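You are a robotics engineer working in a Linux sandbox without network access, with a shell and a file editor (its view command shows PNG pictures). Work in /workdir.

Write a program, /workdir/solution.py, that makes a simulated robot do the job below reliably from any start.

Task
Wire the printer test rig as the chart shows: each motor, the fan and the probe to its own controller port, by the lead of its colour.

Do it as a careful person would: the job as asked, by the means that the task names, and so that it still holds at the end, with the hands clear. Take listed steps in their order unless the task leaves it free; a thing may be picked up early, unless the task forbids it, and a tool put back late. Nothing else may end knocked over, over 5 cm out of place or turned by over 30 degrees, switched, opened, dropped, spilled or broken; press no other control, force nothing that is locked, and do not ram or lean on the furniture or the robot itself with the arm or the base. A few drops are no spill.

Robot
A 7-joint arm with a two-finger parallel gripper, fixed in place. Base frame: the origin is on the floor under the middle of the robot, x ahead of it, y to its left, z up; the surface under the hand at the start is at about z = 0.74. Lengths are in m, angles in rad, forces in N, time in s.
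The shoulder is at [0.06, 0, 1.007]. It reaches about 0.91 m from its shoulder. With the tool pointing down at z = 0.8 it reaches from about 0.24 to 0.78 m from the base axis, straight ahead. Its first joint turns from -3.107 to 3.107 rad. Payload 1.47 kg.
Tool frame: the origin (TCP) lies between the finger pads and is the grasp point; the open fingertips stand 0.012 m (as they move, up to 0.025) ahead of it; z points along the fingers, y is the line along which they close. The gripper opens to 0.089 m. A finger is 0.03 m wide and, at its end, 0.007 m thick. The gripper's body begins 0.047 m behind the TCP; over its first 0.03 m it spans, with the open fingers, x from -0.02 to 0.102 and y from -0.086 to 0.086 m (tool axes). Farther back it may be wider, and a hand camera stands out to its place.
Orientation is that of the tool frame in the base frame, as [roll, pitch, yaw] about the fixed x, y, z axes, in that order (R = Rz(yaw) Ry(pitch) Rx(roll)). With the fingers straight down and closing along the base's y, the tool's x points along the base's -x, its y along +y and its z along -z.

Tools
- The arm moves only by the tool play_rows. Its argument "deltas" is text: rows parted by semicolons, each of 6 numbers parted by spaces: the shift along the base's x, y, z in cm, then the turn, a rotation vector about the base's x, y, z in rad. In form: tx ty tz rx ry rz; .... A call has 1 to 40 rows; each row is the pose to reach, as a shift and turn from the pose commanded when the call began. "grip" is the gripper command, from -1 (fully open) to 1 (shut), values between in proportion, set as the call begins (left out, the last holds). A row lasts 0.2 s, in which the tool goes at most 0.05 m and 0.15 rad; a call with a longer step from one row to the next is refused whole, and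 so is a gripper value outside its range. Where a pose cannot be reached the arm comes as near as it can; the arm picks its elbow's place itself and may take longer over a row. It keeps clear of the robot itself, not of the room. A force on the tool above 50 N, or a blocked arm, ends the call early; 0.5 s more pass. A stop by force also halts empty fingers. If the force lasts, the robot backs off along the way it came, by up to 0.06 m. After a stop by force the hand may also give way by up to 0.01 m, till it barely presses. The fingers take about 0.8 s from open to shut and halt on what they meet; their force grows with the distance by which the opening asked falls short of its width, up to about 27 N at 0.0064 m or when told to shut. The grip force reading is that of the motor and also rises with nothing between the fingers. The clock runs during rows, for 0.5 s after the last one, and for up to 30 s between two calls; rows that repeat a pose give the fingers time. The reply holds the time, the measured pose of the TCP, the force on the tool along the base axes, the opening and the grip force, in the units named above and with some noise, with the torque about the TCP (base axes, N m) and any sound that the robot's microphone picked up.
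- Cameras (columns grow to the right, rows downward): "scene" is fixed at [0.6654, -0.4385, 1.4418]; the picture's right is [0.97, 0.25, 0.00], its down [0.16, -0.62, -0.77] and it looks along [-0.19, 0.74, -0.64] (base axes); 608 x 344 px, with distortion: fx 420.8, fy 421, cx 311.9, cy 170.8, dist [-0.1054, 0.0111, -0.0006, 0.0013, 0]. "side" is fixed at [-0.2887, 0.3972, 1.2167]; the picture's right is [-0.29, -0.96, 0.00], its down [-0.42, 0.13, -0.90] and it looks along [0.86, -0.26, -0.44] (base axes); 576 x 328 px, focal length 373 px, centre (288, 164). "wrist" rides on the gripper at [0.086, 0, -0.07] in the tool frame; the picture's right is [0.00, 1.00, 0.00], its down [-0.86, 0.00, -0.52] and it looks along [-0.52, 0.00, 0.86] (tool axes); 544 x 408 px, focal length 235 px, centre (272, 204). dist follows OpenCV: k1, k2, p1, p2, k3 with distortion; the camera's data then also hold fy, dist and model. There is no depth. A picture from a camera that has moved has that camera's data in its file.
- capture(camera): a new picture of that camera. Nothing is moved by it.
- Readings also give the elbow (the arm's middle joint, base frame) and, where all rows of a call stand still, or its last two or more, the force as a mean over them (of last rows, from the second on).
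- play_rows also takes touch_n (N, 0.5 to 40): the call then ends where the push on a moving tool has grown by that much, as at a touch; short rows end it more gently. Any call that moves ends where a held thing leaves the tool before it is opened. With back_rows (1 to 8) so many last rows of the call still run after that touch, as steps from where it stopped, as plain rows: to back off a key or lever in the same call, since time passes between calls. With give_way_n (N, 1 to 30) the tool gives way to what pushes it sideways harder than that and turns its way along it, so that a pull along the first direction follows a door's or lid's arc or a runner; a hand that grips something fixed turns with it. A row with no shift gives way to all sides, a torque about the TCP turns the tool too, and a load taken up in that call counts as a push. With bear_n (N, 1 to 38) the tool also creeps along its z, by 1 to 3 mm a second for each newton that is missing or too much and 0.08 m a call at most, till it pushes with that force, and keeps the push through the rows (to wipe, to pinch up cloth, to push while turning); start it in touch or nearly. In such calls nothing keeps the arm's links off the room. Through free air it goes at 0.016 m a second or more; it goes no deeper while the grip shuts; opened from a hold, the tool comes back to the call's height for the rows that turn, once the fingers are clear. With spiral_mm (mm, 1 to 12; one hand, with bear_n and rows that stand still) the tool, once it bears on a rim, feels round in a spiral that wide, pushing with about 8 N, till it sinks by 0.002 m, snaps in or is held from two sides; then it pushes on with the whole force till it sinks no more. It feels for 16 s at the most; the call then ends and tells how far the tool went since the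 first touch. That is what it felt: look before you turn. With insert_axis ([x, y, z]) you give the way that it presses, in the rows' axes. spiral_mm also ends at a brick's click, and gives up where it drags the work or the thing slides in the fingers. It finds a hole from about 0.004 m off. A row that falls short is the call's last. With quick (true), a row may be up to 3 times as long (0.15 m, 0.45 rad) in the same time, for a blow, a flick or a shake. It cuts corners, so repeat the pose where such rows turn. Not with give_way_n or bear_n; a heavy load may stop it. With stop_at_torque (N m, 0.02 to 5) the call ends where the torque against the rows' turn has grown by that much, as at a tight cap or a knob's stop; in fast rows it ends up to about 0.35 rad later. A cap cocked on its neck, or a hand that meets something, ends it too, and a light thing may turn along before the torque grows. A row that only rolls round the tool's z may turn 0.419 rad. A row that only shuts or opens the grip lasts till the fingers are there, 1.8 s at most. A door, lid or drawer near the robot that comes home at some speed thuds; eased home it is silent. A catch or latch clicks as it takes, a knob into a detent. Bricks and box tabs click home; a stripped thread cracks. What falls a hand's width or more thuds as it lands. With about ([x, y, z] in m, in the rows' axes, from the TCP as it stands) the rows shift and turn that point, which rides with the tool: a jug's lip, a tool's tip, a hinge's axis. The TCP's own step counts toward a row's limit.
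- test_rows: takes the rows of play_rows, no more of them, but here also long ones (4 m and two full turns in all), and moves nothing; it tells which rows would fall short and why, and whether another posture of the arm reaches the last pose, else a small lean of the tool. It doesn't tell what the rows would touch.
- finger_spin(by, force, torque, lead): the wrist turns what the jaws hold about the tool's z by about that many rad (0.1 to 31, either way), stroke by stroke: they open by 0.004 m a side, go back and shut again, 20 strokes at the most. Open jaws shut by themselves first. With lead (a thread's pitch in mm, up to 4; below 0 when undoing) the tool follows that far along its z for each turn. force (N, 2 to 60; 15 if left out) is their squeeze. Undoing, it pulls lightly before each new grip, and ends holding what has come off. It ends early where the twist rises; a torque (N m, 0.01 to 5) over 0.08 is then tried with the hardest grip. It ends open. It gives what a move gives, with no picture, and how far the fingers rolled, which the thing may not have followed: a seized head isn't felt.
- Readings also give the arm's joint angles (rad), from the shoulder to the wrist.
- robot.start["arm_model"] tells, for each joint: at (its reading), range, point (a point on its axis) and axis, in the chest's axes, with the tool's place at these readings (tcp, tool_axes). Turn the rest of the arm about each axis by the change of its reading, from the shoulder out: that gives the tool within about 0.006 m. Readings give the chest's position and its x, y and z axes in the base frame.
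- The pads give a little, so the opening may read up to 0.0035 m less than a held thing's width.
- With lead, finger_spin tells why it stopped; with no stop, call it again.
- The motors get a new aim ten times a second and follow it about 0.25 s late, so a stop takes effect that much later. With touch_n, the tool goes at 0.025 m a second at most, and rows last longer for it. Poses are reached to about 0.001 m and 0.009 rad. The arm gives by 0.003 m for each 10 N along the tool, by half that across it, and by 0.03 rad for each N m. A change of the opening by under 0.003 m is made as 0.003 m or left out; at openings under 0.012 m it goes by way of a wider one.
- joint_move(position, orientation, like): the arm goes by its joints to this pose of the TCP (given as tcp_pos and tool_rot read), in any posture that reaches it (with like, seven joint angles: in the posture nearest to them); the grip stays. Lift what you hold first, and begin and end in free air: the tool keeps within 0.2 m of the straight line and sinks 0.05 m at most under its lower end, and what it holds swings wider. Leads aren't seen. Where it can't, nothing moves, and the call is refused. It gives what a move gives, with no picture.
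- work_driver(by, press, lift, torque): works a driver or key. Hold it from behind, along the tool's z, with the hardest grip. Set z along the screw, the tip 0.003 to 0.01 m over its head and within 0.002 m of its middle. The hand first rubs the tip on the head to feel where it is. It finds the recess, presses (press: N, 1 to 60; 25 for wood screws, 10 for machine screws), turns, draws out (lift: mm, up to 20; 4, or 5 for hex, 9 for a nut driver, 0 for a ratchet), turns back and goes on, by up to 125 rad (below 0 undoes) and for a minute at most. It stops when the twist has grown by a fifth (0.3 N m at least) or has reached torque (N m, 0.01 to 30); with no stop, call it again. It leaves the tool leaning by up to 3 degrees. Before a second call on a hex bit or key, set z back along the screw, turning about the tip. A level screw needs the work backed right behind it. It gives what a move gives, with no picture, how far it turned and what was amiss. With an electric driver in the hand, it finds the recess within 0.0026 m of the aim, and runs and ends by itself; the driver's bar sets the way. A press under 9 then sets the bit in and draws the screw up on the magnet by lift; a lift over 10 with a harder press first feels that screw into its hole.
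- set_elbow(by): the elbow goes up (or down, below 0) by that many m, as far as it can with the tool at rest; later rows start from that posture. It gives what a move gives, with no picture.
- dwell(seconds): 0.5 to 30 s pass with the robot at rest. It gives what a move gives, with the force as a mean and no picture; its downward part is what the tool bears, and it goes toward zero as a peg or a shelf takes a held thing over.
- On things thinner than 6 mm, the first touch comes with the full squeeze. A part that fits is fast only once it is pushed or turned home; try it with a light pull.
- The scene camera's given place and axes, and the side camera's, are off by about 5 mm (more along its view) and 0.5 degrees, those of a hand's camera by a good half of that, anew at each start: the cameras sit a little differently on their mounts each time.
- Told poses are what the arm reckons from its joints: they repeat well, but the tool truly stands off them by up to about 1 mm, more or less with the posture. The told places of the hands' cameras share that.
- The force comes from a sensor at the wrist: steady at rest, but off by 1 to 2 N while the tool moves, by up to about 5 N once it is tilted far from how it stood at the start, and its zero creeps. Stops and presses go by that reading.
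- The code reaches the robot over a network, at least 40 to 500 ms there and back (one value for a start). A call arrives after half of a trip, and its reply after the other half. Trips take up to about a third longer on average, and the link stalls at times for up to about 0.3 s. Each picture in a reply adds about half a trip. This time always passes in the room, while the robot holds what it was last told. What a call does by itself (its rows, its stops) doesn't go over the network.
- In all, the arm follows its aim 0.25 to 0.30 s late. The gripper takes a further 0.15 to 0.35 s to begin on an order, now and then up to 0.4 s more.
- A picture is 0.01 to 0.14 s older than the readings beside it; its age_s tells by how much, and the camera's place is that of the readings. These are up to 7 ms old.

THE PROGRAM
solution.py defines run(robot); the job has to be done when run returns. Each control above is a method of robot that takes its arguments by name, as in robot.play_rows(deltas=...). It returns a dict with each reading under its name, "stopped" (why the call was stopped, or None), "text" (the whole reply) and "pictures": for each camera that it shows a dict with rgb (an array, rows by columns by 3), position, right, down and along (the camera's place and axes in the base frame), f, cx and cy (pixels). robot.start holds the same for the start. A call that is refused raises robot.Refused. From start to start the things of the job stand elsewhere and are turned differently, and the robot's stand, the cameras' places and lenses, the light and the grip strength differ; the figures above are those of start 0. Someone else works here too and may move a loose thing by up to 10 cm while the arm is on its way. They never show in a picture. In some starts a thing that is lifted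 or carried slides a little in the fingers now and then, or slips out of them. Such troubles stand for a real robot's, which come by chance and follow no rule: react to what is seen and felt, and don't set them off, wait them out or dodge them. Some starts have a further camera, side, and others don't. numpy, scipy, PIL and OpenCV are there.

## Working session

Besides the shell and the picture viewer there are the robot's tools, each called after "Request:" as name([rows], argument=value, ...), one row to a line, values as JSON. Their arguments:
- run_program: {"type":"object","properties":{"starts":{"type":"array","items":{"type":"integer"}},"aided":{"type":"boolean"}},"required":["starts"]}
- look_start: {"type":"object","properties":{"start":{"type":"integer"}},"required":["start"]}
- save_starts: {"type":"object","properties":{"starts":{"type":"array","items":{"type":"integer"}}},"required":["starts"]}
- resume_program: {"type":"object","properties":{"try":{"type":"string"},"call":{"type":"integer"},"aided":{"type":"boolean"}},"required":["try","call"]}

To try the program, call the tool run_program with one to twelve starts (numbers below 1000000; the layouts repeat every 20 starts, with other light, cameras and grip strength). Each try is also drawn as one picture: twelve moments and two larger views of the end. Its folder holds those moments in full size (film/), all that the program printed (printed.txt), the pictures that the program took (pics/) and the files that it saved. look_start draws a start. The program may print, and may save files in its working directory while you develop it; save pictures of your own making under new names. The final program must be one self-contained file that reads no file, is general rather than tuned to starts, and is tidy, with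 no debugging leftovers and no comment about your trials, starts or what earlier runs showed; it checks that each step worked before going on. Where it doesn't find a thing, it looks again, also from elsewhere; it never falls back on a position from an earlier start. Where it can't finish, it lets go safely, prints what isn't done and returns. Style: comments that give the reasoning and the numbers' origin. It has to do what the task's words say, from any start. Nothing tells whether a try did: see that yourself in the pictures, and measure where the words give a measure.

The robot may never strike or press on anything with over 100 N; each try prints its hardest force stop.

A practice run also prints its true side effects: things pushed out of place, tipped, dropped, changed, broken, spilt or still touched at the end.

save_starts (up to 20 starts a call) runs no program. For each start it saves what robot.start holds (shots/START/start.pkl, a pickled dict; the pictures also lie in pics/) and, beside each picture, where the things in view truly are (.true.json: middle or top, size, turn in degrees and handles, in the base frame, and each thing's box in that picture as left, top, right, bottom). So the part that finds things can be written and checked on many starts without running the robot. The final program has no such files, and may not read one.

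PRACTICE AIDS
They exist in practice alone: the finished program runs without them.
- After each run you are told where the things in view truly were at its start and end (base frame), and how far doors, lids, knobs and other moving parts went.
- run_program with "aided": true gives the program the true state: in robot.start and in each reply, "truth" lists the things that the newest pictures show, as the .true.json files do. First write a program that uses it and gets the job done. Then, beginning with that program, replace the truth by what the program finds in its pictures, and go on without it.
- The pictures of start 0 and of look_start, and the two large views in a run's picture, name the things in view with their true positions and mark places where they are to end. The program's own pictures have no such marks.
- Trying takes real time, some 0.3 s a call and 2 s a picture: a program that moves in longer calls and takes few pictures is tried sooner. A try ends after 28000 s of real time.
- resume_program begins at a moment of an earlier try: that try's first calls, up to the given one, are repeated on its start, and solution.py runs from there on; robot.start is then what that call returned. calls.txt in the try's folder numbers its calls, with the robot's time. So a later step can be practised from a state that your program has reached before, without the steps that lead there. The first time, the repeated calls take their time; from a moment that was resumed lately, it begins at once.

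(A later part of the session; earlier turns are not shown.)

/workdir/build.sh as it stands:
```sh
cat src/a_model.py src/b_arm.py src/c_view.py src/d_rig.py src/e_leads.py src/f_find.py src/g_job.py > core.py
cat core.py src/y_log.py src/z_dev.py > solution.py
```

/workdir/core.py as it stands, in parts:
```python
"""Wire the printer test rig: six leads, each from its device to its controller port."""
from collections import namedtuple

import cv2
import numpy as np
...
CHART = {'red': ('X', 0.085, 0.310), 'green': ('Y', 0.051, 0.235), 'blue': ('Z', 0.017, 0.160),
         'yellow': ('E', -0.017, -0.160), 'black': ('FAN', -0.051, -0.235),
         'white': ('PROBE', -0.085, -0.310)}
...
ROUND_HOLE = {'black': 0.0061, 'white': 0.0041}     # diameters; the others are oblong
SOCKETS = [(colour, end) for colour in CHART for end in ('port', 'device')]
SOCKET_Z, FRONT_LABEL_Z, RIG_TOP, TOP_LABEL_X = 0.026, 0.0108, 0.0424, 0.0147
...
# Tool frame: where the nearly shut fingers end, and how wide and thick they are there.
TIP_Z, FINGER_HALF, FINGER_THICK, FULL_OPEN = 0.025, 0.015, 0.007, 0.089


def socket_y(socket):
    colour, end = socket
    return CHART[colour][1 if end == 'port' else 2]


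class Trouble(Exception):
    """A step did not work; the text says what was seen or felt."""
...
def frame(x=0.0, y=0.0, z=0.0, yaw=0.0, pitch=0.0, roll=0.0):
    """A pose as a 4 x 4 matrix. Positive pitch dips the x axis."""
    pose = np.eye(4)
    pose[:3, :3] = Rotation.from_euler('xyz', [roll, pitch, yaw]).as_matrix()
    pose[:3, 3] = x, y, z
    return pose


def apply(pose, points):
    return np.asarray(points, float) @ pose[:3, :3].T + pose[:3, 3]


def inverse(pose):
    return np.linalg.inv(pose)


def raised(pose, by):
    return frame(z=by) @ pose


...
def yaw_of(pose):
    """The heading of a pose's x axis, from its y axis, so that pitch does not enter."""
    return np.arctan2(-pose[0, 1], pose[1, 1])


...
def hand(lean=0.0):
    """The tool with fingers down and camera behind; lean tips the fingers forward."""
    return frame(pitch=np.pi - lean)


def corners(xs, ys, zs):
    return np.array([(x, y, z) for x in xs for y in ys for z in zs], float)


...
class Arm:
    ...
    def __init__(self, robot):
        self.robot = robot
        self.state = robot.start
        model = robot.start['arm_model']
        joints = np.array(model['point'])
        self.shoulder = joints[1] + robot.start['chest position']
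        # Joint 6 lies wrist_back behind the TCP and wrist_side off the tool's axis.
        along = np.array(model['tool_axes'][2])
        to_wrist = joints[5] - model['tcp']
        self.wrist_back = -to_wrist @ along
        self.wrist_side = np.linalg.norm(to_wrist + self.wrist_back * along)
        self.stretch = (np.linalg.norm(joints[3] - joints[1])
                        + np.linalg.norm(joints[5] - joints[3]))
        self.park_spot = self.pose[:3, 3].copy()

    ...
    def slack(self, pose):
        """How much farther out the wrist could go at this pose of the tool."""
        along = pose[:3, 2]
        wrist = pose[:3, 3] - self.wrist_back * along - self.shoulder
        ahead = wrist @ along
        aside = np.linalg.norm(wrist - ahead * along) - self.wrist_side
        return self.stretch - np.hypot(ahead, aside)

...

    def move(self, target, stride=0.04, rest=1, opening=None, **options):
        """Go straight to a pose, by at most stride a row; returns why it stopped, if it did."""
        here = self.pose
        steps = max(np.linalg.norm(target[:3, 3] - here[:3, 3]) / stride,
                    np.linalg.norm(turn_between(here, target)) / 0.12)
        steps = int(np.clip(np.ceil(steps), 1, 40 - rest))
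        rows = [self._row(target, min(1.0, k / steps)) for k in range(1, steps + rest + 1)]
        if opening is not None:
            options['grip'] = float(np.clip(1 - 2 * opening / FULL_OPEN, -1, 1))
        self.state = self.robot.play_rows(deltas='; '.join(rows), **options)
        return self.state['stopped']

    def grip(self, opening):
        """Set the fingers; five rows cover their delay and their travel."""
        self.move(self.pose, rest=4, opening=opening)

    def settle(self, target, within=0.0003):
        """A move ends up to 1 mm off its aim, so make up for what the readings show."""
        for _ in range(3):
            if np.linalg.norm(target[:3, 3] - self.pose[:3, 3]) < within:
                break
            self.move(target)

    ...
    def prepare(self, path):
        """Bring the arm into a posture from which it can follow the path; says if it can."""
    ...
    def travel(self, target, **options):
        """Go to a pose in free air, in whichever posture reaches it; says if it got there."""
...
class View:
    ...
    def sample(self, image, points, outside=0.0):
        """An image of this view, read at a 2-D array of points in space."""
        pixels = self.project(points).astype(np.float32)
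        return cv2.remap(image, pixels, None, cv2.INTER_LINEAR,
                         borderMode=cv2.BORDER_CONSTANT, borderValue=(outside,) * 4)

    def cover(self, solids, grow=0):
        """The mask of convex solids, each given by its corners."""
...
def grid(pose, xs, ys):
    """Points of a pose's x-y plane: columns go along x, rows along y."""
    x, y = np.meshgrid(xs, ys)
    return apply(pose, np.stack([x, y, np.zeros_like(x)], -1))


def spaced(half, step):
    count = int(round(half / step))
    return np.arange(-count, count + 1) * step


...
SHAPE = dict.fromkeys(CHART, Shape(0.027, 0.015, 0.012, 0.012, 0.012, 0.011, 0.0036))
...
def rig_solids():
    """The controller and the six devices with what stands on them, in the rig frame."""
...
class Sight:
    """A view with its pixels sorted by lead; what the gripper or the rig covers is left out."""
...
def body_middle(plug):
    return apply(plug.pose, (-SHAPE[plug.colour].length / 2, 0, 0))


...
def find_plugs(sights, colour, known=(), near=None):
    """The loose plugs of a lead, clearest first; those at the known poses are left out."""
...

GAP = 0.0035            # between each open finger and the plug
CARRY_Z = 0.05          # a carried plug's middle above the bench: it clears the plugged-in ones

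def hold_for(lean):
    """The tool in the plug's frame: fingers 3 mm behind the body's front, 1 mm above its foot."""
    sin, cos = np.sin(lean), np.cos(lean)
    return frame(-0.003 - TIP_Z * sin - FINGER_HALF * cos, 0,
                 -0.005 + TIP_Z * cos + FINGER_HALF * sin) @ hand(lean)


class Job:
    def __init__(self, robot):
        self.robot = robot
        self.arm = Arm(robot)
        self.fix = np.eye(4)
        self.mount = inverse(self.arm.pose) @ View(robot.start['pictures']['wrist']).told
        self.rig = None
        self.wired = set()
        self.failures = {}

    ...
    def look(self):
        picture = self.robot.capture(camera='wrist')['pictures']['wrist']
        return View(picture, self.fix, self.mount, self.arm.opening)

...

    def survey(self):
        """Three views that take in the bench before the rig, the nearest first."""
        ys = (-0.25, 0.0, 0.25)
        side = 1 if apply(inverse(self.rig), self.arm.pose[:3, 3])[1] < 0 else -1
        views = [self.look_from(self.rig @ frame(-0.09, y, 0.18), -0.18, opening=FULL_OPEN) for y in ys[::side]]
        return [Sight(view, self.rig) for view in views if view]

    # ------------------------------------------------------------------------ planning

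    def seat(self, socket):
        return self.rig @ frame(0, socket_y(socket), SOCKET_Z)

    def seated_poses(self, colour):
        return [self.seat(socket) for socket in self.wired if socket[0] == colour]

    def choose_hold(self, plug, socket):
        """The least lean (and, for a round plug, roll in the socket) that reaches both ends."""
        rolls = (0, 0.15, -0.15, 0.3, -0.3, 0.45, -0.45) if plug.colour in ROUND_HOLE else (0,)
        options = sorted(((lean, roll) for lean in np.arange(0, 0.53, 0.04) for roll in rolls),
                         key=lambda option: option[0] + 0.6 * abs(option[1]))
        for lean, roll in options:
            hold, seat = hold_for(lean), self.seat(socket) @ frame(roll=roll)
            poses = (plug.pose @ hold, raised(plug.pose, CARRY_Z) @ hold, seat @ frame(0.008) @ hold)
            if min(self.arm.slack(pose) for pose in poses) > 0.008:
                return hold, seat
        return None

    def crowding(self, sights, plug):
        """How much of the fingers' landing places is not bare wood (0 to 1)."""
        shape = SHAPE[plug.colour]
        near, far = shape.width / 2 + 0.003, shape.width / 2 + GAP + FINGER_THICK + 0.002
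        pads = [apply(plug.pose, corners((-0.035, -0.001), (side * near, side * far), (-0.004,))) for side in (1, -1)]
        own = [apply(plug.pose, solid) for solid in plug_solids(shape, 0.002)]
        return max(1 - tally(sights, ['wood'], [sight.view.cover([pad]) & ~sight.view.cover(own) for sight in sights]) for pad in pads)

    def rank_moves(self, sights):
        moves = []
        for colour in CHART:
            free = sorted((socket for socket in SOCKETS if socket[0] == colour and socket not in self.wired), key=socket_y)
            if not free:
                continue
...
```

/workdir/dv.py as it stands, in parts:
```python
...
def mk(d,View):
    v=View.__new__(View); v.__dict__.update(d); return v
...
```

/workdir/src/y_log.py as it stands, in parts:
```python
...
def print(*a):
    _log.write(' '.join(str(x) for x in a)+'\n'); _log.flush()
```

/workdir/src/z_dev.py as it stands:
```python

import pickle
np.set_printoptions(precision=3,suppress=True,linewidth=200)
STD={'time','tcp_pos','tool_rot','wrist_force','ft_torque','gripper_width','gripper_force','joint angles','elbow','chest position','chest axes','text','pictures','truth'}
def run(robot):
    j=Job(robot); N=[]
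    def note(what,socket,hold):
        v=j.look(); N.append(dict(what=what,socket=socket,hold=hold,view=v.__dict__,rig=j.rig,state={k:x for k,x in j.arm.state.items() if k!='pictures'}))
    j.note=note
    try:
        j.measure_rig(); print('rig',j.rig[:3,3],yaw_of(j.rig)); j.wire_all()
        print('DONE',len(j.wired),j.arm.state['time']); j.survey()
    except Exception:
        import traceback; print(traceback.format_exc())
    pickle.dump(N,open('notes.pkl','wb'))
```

```bash
cd /workdir; cat > src/g_plan.py <<'EOF'


# ---------------------------------------------------------------------------- the order of work

# A wired lead is stiff and hangs in a V before its two sockets. A loose plug under it
# cannot be picked up, and one within it hooks it. So each lead's V is cleared first.

def loop_gap(colour, points):
    """How far points of the bench (rig frame) lie outside the V of a wired lead."""
    low, high = sorted(CHART[colour][1:])
    half = (high - low) / 2
    depth = 0.245 - 0.55 * half         # 0.18 to 0.205 m, from the 0.4 m of cable
    back, aside = -points[..., 0], abs(points[..., 1] - low - half)
    # The sides run straight for 0.09 m, then close in to a tip that may lie 0.035 m off centre.
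    slope = (half - 0.035) / (depth - 0.09)
    return np.maximum.reduce([aside - half, back - depth,
                              (aside - half + slope * (back - 0.09)) / np.hypot(1, slope)])


Step = namedtuple('Step', 'plug socket spot')       # either socket or spot is None


class Plan:
    """Decides on the next step from one survey. All places are in the rig frame."""
    STEP = 0.005
    SHIFTS = np.stack(np.meshgrid(spaced(0.21, STEP), spaced(0.35, STEP)), -1).reshape(-1, 2)
    HANDLING = 0.15         # what one more pick and place counts for, in m of carrying

    def __init__(self, sights, rig, plugs, wired, failures):
        self.sights, self.rig, self.plugs = sights, rig, plugs
        self.wired, self.failures = wired, failures
        self.done = frozenset(colour for colour in CHART if not self.open_sockets(colour))
        self.xs, self.ys = spaced(0.17, 0.002) - 0.17, spaced(0.46, 0.002)
        self.maps = self.bench_maps()
        self.costs = {}

    def open_sockets(self, colour):
        """The lead's sockets that are still empty, the right one first."""
        return sorted((socket for socket in SOCKETS if socket[0] == colour and socket not in self.wired), key=socket_y)

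    def bench_maps(self):
        """Per lead a top view of where it lies, each place taken from the nearest view."""
        points = grid(raised(self.rig, 0.004), self.xs, self.ys)
        nearest = np.argmin([np.linalg.norm(points - sight.view.pose[:3, 3], axis=-1)
                             + sight.view.sample(1 - sight.clear.astype(np.float32), points, 1.0)
                             for sight in self.sights], 0)
        return {colour: np.choose(nearest, [sight.view.sample(sight.colours[colour] * sight.clear, points)
                                            for sight in self.sights]) for colour in CHART}

    def place(self, plug):
        """The middle of the plug's body, and its heading."""
        return apply(inverse(self.rig), body_middle(plug))[:2], yaw_of(inverse(self.rig) @ plug.pose)

    def leftward(self, colour):
        """The direction across the lead's two loose plugs."""
        ahead = sum(np.array([np.cos(yaw), np.sin(yaw)]) for _, yaw in map(self.place, self.plugs[colour]))
        ahead = ahead + (0.5, 0)        # settles the case of plugs that point apart
        return np.array([-ahead[1], ahead[0]]) / np.linalg.norm(ahead)

    def right_and_left(self, colour):
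        return sorted(self.plugs[colour], key=lambda plug: self.place(plug)[0] @ self.leftward(colour))

    def clutter(self, colours, spots):
        """The share of the ground round these spots that the given leads cover."""
        total = sum((self.maps[colour] for colour in colours), np.zeros_like(self.maps['red']))
        total = cv2.blur(total, (27, 21))       # a plug between the fingers, with a margin
        cells = np.round((spots - (self.xs[0], self.ys[0])) / 0.002).astype(int)
        return total[np.clip(cells[..., 1], 0, len(self.ys) - 1), np.clip(cells[..., 0], 0, len(self.xs) - 1)]

    def crossing(self, plug, colour):
        """How much another lead lies across this plug or where the fingers land (0 to 1)."""
        half = SHAPE[plug.colour].width / 2 + GAP + FINGER_THICK
        points = apply(inverse(self.rig), grid(plug.pose, spaced(0.015, 0.001) - 0.018, spaced(half, 0.001)))
        cells = ((points[..., :2] - (self.xs[0], self.ys[0])) / 0.002).astype(np.float32)
        # One cable right across covers about an eighth of that ground.
        return min(8 * cv2.remap(self.maps[colour], cells, None, cv2.INTER_LINEAR).mean(), 1.0)

    def trouble_with(self, plug, gone=()):
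        """What it counts for to handle this plug while all but the gone leads lie as now."""
        crossed = sum(self.crossing(plug, colour) for colour in CHART if colour != plug.colour and colour not in gone)
        return 0.5 * crossed + 0.3 * self.failures.at(plug)

    def clearing(self, colour, loops):
        """The cheapest way to get a lead's plugs out of these loops: (cost, plug, shift)."""
        if (colour, loops) in self.costs:
            return self.costs[colour, loops]

        def gap(middles, yaw):
            sleeves = middles - 0.024 * np.array([np.cos(yaw), np.sin(yaw)])
            return np.min([np.minimum(loop_gap(loop, middles) - 0.022, loop_gap(loop, sleeves) - 0.006) for loop in loops], 0)

        def shift_costs(plug):
            middle, yaw = self.place(plug)
            spots = middle + self.SHIFTS
            # Farther back than 0.235 m too much of a lead would hang over the bench's edge.
            fine = ((gap(spots, np.clip(yaw, -0.6, 0.6)) > 0.008) & (spots[:, 0] > -0.236)
                    & (spots[:, 0] < -0.05) & (abs(spots[:, 1]) < 0.35))
            others = [other for other in CHART if other != colour]
            within = sum(loop_gap(loop, spots) < 0.02 for loop in self.done)
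            return (self.HANDLING + np.linalg.norm(self.SHIFTS * (1, 1.3), axis=1) + 3 * self.clutter(others, spots)
                    + 0.2 * within + 9 * ~fine + self.trouble_with(plug, loops - self.done))

        plugs = self.right_and_left(colour)
        blocking = [plug for plug in plugs if gap(*self.place(plug)) < 0]
        options = [(0.0, None, None)] if not blocking else []
        if blocking:
            costs = [shift_costs(plug) for plug in plugs]
            across = self.SHIFTS @ self.leftward(colour)
            apart = abs((self.place(plugs[0])[0] - self.place(plugs[-1])[0]) @ self.leftward(colour))
            for index, plug in enumerate(plugs):
                # A plug stays on its own side of its twin, or the lead would get a twist.
                cost = costs[index] + 9 * (len(plugs) == 2) * (apart + (2 * index - 1) * across < 0.035)
                if any(other is not plug for other in blocking):
                    cost = cost + costs[1 - index] + 0.001 * (1 - 2 * index) * across      # the twin follows
                options.append((cost.min(), plug, self.SHIFTS[cost.argmin()]))
        self.costs[colour, loops] = min(options, key=lambda option: option[0])
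        return self.costs[colour, loops]

    def order(self):
        """The order of the leads that asks for the least clearing."""
        leads = [colour for colour in CHART if self.plugs[colour]]
        handling = {}

        def cost(order):
            total = 0.0
            for index, colour in enumerate(order):
                before = frozenset(order[:index])
                if (colour, before) not in handling:
                    handling[colour, before] = (sum(self.trouble_with(plug, before) for plug in self.plugs[colour])
                                                + (min(self.clearing(colour, before)[0], 1.5) if before else 0))
                total += handling[colour, before]
                # A lead that is half wired or has lost a plug from sight, or has failed, ...
                sockets = self.open_sockets(colour)
                total += index * (0.4 * (len(sockets) == 1) - 0.5 * (len(self.plugs[colour]) < len(sockets))
                                  - 0.15 * sum(self.failures.at(plug) for plug in self.plugs[colour]))
            return total

        return min(permutations(leads), key=cost)

    def steps(self):
        """The steps that could come next, best first."""
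        order = self.order()
        print('order', order)
        clearings = []
        for index, colour in enumerate(order[1:], 1):
            if self.clearing(colour, frozenset(order[:1]))[1]:
                clearings.append(self.clearing(colour, frozenset(order[:index])))
        for cost, plug, shift in sorted(clearings, key=lambda option: self.trouble_with(option[1])):
            if cost < 9 and self.failures.at(plug) < 2:
                middle, yaw = self.place(plug)
                spot = frame(*(middle + shift), 0.006, np.clip(yaw + 2.5 * shift[1], -0.6, 0.6))
                yield Step(plug, None, self.rig @ spot @ frame(SHAPE[plug.colour].length / 2))
        for colour in order:
            yield from self.wirings(colour)

    def wirings(self, colour):
        """The ways to wire one of a lead's plugs, best first."""
        plugs, sockets = self.right_and_left(colour), self.open_sockets(colour)
        if len(plugs) < 2:
            y = self.place(plugs[0])[0][1]
            return [Step(plugs[0], min(sockets, key=lambda socket: abs(socket_y(socket) - y)), None)]

        def cost(index):
            x, y = self.place(plugs[1 - index])[0]
            beyond = (2 * index - 1) * (socket_y(sockets[index]) - y)
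            # The first plug must not pass its twin, and should drag it as little as can be.
            return np.hypot(x, beyond) + 1.0 * (beyond < 0.03) + self.trouble_with(plugs[index])

        return [Step(plugs[index], sockets[index], None) for index in sorted((0, 1), key=cost)]


class Failures:
    """Where handling a plug has failed; a plug that has since moved gets a fresh chance."""

    def __init__(self):
        self.places = []

    def add(self, plug):
        self.places.append((plug.colour, body_middle(plug)))

    def at(self, plug):
        return sum(colour == plug.colour and np.linalg.norm(place - body_middle(plug)) < 0.015
                   for colour, place in self.places)
EOF
python3 - <<'EOF'
s=open('src/a_model.py').read()
s=s.replace("from collections import namedtuple\n","from collections import namedtuple\nfrom itertools import permutations\n")
s=s.replace("0.025, 0.015, 0.007, 0.089\n","0.025, 0.015, 0.007, 0.089\nGAP = 0.0035            # between each open finger and the plug\n")
open('src/a_model.py','w').write(s)
s=open('src/b_arm.py').read()
s=s.replace("        self.state = robot.start\n","        self.state = robot.start\n        self.clicks = 0\n")
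s=s.replace("**options)\n        return self.state['stopped']","**options)\n        self.clicks += 'snap' in str(self.state.get('heard'))\n        return self.state['stopped']")
open('src/b_arm.py','w').write(s)

s=open('src/g_job.py').read()
s=s.replace("GAP = 0.0035            # between each open finger and the plug\n","")
s=s.replace("self.failures = {}","self.failures = Failures()")
a=s.index("    def survey(self):")
s=s[:a]+'''    def survey(self):
        """Three views that take in the bench before the rig, the nearest first."""
        side = 1 if apply(inverse(self.rig), self.arm.pose[:3, 3])[1] < 0 else -1
        sights = []
        for y in (-0.25, 0.0, 0.25)[::side]:
            # Tipped back by 0.22 rad the camera sees 0.28 m of bench, past the open fingers.
            spots = [self.rig @ frame(-0.09 - 0.04 * k, y * (1 - 0.6 * k), 0.2) @ hand(-0.22) for k in np.linspace(0, 1, 11)]
            spot = next((spot for spot in spots if self.arm.slack(spot) > 0.012), spots[-1])
            if self.arm.travel(spot, opening=FULL_OPEN):
                sights.append(Sight(self.look(), self.rig))
        return sights

    # ------------------------------------------------------------------------ holding

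    def seat(self, socket):
        return self.rig @ frame(0, socket_y(socket), SOCKET_Z)

    def seated_poses(self, colour):
        return [self.seat(socket) for socket in self.wired if socket[0] == colour]

    def clear_of_rig(self, pose):
        points = apply(inverse(self.rig) @ pose, HAND_POINTS)
        return not any(((points > solid.min(0)) & (points < solid.max(0))).all(1).any() for solid in rig_solids())

    def feasible(self, pose, margin):
        return self.arm.slack(pose) > margin and self.clear_of_rig(pose)

    def choose_hold(self, plug, step):
        """The plainest way to take a plug to its goal: (grasp, hold, the goal's pose) or None.

        The hand may lean forward for reach, and a round plug may go in rolled. Where the plug
        is only set down again, the hand may also lean sideways or face the other way.
        """
        leans, rolls = np.arange(0, 0.53, 0.04), (0, 0.1, -0.1, 0.2, -0.2, 0.3, -0.3, 0.4, -0.4)
        if step.socket:
            options = [(lean, 0, 0, roll) for lean in leans for roll in (rolls if plug.colour in ROUND_HOLE else (0,))]
            goal = self.seat(step.socket)
        else:
            options = [(lean, roll, flip, 0) for lean in leans for roll in rolls for flip in (0, np.pi)]
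            goal = step.spot
        shape = SHAPE[plug.colour]
        for margin in (0.02, 0.006):
            for lean, roll, flip, twist in sorted(options, key=lambda o: o[0] + 2 * abs(o[1]) + 0.2 * o[2] + 0.6 * abs(o[3])):
                hold = frame(-shape.length / 2, yaw=flip) @ frame(shape.length / 2 + 0.005 * (flip > 0)) @ hold_for(lean)
                # A rolled hand is higher, so that its lower finger just clears the bench.
                lift = (shape.width / 2 + GAP + FINGER_THICK) * abs(np.sin(roll))
                grasp = plug.pose @ frame(z=lift, roll=roll) @ hold
                hold = raised(hold, lift)
                end = goal @ frame(roll=twist)
                if (self.feasible(grasp, margin) and self.feasible(raised(grasp, CARRY_Z), margin)
                        and self.arm.slack(end @ frame(0.005) @ hold) > margin
                        and self.clear_of_rig(end @ frame(-0.001) @ hold)):
                    return grasp, hold, end
        return None

    # ------------------------------------------------------------------------ handling

    def close_look(self, plug):
        """The plug as seen from just above; it is followed if it has been moved a little."""
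        for _ in range(3):
            spot = raised(plug.pose, 0.075)
            tilts = sorted(((lean, roll) for lean in np.arange(0, 0.6, 0.1) for roll in np.arange(-5, 6) * 0.1),
                           key=lambda tilt: np.hypot(*tilt))
            poses = (raised(spot @ frame(roll=roll) @ hand(lean), up) for up in (0, 0.04) for lean, roll in tilts)
            pose = next((pose for pose in poses if self.feasible(pose, 0.012)), None)
            if pose is None or not self.arm.travel(pose, opening=0.05):
                raise Trouble('cannot look at the %s plug' % plug.colour)
            sight = Sight(self.look(), self.rig)
            found = find_plugs([sight], plug.colour, self.seated_poses(plug.colour), body_middle(plug))
            if not found:
                raise Trouble('the %s plug is no longer where it was' % plug.colour)
            last, plug = plug, min(found, key=lambda other: np.linalg.norm(body_middle(other) - body_middle(plug)))
            if np.linalg.norm(plug.pose[:3, 3] - last.pose[:3, 3]) < 0.008:
                break
        return plug

    def pick(self, plug, grasp):
        """Close the fingers on a plug; returns how much higher than planned they hold it."""
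        arm, width = self.arm, SHAPE[plug.colour].width
        arm.move(raised(grasp, 0.03), opening=width + 2 * GAP, rest=2)
        stopped = arm.move(grasp, touch_n=4)
        high = arm.pose[2, 3] - grasp[2, 3]
        if high > 0.005:
            raise Trouble('the fingers landed on something %.4f' % high)
        if stopped:
            arm.move(raised(arm.pose, 0.001))
        arm.grip(0)
        if arm.opening > width + 0.002:
            # Most likely a cable beside the plug is caught too; pass over its 4 mm.
            print('wide', arm.opening)
            arm.grip(width + 2 * GAP)
            arm.move(raised(grasp, 0.0045))
            arm.grip(0)
        high = arm.pose[2, 3] - grasp[2, 3]
        print('  grip', bool(stopped), round(high, 4), arm.opening)
        if abs(arm.opening - width) > 0.002:
            raise Trouble('the fingers closed to %.4f' % arm.opening)
        return high

    def carry(self, target, width):
        """Move a held plug, but never tug at its lead."""
        stopped = self.arm.move(target, touch_n=6)
        self.log_force('carry')
        if abs(self.arm.opening - width) > 0.002:
            raise Trouble('the plug has slipped out %s %s' % (self.arm.opening, stopped))
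        if stopped:
            raise Trouble('the lead holds back: %s' % stopped[:70])

    def log_force(self, what):
        if np.linalg.norm(self.arm.force) > 2.5:
            print('  force', what, self.arm.force, self.arm.state['ft_torque'])

    def depth(self, seat, hold):
        """Where the front of the held plug's body is, in the socket's frame."""
        return (inverse(seat) @ self.arm.pose @ inverse(hold))[:3, 3]

    def press(self, seat, force, **options):
        """Push along the socket's axis, then take the load off again."""
        arm, axis = self.arm, seat[:3, 0]
        arm.move(arm.pose, rest=2, bear_n=force, insert_axis=[float(value) for value in axis], **options)
        print('  press', force, arm.state.get('heard'), arm.force, arm.state.get('mean force'), arm.state.get('the tool went since the first touch'), str(arm.state['stopped'])[17:60])
        load = -arm.force @ axis
        if load > 4:
            arm.move(frame(*(-axis * (0.0005 + 0.00015 * load))) @ arm.pose)

    def insert(self, socket, seat, hold):
        arm, shape = self.arm, SHAPE[socket[0]]
        before = seat @ frame(-shape.nose - 0.005) @ hold
        self.carry(before, shape.width)
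        arm.settle(before)
        self.note('before', socket, hold)
        clicks = arm.clicks
        arm.move(seat @ frame(-shape.nose + 0.005) @ hold, touch_n=3)
        print('  touch', (1000 * self.depth(seat, hold)).round(1))
        self.press(seat, 24, spiral_mm=4)
        print('  depth', (1000 * self.depth(seat, hold)).round(1), arm.force)
        if arm.clicks == clicks and self.depth(seat, hold)[0] > -0.005:
            self.note('short', socket, hold)
            self.push_home(seat, hold, shape)
        if arm.clicks == clicks:
            self.note('failed', socket, hold)
            raise Trouble('no click')

    def push_home(self, seat, hold, shape):
        """Push a plug that is in its socket from behind, where it cannot slide in the fingers."""
        arm = self.arm
        lean = np.arcsin(np.clip(hold[0, 2], -1, 1))
        behind = seat @ frame(-shape.length - 0.006, 0, -2 * FINGER_HALF * np.sin(lean)) @ hold_for(lean)
        arm.grip(shape.width + 2 * GAP)
        arm.move(behind, touch_n=6)
        arm.grip(0.008)
        self.press(seat, 38)

    def set_down(self, spot, hold, width):
        """Lower a held plug till it lies on the bench."""
        self.carry(raised(spot, 0.02) @ hold, width)
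        self.arm.move(raised(spot, 0.0005) @ hold, touch_n=3)

    def note(self, *args):
        pass

    def let_go(self, width):
        self.arm.grip(width + 2 * GAP)
        self.arm.move(raised(self.arm.pose, 0.05))

    def transfer(self, step):
        plug = self.close_look(step.plug)
        shape = SHAPE[plug.colour]
        choice = self.choose_hold(plug, step)
        if not choice:
            raise Trouble('out of reach')
        grasp, hold, goal = choice
        lifted = raised(grasp, CARRY_Z - 0.006)
        above = goal @ frame(-shape.nose - 0.012) if step.socket else goal
        above = raised(above, self.rig[2, 3] + CARRY_Z - goal[2, 3])
        if not self.arm.prepare([lifted, grasp, lifted, above @ hold, goal @ hold]):
            raise Trouble('no posture carries the plug to its goal')
        self.arm.move(lifted)
        self.open_to = shape.width
        hold = raised(hold, self.pick(plug, grasp))
        self.note('picked', (plug.colour, 'x'), hold)
        try:
            self.carry(lifted, shape.width)
            self.carry(above @ hold, shape.width)
            if step.socket:
                self.insert(step.socket, goal, hold)
                self.wired.add(step.socket)
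            else:
                self.set_down(goal, hold, shape.width)
        except Trouble:
            self.put_back(hold, shape)
            raise

    def put_back(self, hold, shape):
        """Lay a plug that is still held on the bench, clear of the sockets."""
        if abs(self.arm.opening - shape.width) > 0.002:
            return
        here = inverse(self.rig) @ self.arm.pose @ inverse(hold)
        x, y, z = here[:3, 3]
        back = self.rig @ frame(min(x, -shape.nose - 0.012), y, z, yaw_of(here))
        self.arm.move(back @ hold, touch_n=10)
        self.arm.move(raised(back, 0.0065 - z) @ hold, touch_n=3)

    def loose_plugs(self, sights, colour):
        missing = 2 - len(self.seated_poses(colour))
        return find_plugs(sights, colour, self.seated_poses(colour))[:missing] if missing else []

    def next_step(self, plan):
        for step in plan.steps():
            if self.choose_hold(step.plug, step):
                return step
            # Out of reach or badly turned: bring it to where it can be taken properly.
            middle, yaw = plan.place(step.plug)
            spot = self.rig @ frame(min(middle[0], -0.09), middle[1] - 0.07 * np.sign(middle[1]), 0.006, np.clip(yaw, -0.6, 0.6))
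            if self.choose_hold(step.plug, Step(step.plug, None, spot)):
                return Step(step.plug, None, spot)
        raise Trouble('no plug can be taken')

    def wire_all(self):
        for count in range(28):
            sights = self.survey()
            if len(self.wired) == len(SOCKETS):
                break
            plugs = {colour: self.loose_plugs(sights, colour) for colour in CHART}
            print('SURVEY', count, {colour[:3]: len(plugs[colour]) for colour in CHART if len(plugs[colour]) + len(self.seated_poses(colour)) < 2})
            plan = Plan(sights, self.rig, plugs, self.wired, self.failures)
            step = self.next_step(plan)
            print('MOVE', step.plug.colour, plan.place(step.plug)[0], np.degrees(plan.place(step.plug)[1]).round(), '->', step.socket[1] if step.socket else apply(inverse(self.rig), step.spot[:3, 3])[:2])
            try:
                self.transfer(step)
            except Trouble as trouble:
                print('TROUBLE', trouble)
                self.failures.add(step.plug)
            self.let_go(SHAPE[step.plug.colour].width)
'''
s=s.replace('''class Job:''','''# Points on the hand's hull: the fingertips, the knuckles of the nearly shut gripper, the camera.
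HAND_POINTS = np.vstack([corners((-FINGER_HALF, FINGER_HALF), (-0.018, 0.018), (TIP_Z,)),
                         corners((-0.022, 0.022), np.linspace(-0.068, 0.068, 9), (-0.045,)),
                         corners(np.linspace(0.03, 0.104, 5), np.linspace(-0.048, 0.048, 7), (-0.045,))])


class Job:''')
open('src/g_job.py','w').write(s)
EOF
sed -i 's#src/f_find.py src/g_job.py#src/f_find.py src/g_plan.py src/g_job.py#' build.sh; sed -i 's/; j.survey()$//' src/z_dev.py; sh build.sh
cat > t10.py <<'EOF'
from dv import *
from core import *
import glob,time
for f in sorted(glob.glob('runs/00[67]*/data.pkl')):
    s=int(f.split('start')[1].split('/')[0]); D=pickle.load(open(f,'rb'))
    S=[Sight(mk(d,View),D['rig']) for d in D['views'][:3]]
    P={c:find_plugs(S,c)[:2] for c in CHART}
    t0=time.time(); pl=Plan(S,D['rig'],P,set(),Failures()); st=next(pl.steps())
    o=pl.order()
    print(s,'%.1fs'%(time.time()-t0),[(c,round(float(pl.clearing(c,frozenset(o[:i]))[0]),2),pl.clearing(c,frozenset(o[:i]))[2]) for i,c in enumerate(o) if i and pl.clearing(c,frozenset(o[:i]))[0]>0],st.plug.colour,st.socket)
EOF
python3 t10.py | sed 's/array//g'
```

```text
order ('red', 'white', 'yellow', 'green', 'black', 'blue')
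12 0.7s [('green', 0.21, ([-0.055,  0.005])), ('black', 0.52, ([-0.08, -0.06])), ('blue', 0.4, ([-0.095, -0.18 ]))] green None
order ('yellow', 'black', 'red', 'green', 'blue', 'white')
2 0.7s [('blue', 0.54, ([-0.06,  0.08])), ('white', 0.45, ([-0.045, -0.04 ]))] white None
order ('white', 'yellow', 'black', 'red', 'green', 'blue')
4 0.7s [('black', 0.17, ([-0.015, -0.01 ])), ('green', 0.29, ([-0.13, -0.03])), ('blue', 0.29, ([-0.08 , -0.085]))] black None
order ('white', 'yellow', 'green', 'black', 'red', 'blue')
5 0.7s [('black', 0.48, ([-0.065, -0.045])), ('red', 0.26, ([-0.055,  0.07 ])), ('blue', 0.52, ([-0.07,  0.04]))] black None
order ('yellow', 'white', 'black', 'red', 'green', 'blue')
9 0.7s [('black', 0.21, ([-0.055, -0.005])), ('green', 0.2, ([-0.05, -0.01])), ('blue', 0.8, ([-0.17, -0.14]))] blue None
order ('black', 'white', 'yellow', 'red', 'green', 'blue')
0 0.7s [('white', 0.26, ([-0.11,  0.02])), ('blue', 0.72, ([-0.125, -0.13 ]))] white None
order ('white', 'yellow', 'black', 'red', 'blue', 'green')
14 0.7s [('black', 0.6, ([-0.105, -0.085])), ('blue', 0.77, ([-0.075, -0.17 ])), ('green', 0.55, ([-0.1 ,  0.06]))] black None
order ('white', 'yellow', 'black', 'red', 'blue', 'green')
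16 0.7s [('black', 0.23, ([-0.08 ,  0.015])), ('blue', 0.45, ([-0.195, -0.17 ])), ('green', 0.18, ([-0.025,  0.01 ]))] black None
order ('black', 'white', 'red', 'yellow', 'green', 'blue')
27 0.7s [('white', 0.66, ([-0.04 , -0.135])), ('yellow', 0.21, ([-0.05 ,  0.025])), ('blue', 0.54, ([-0.095,  0.05 ]))] blue None
```

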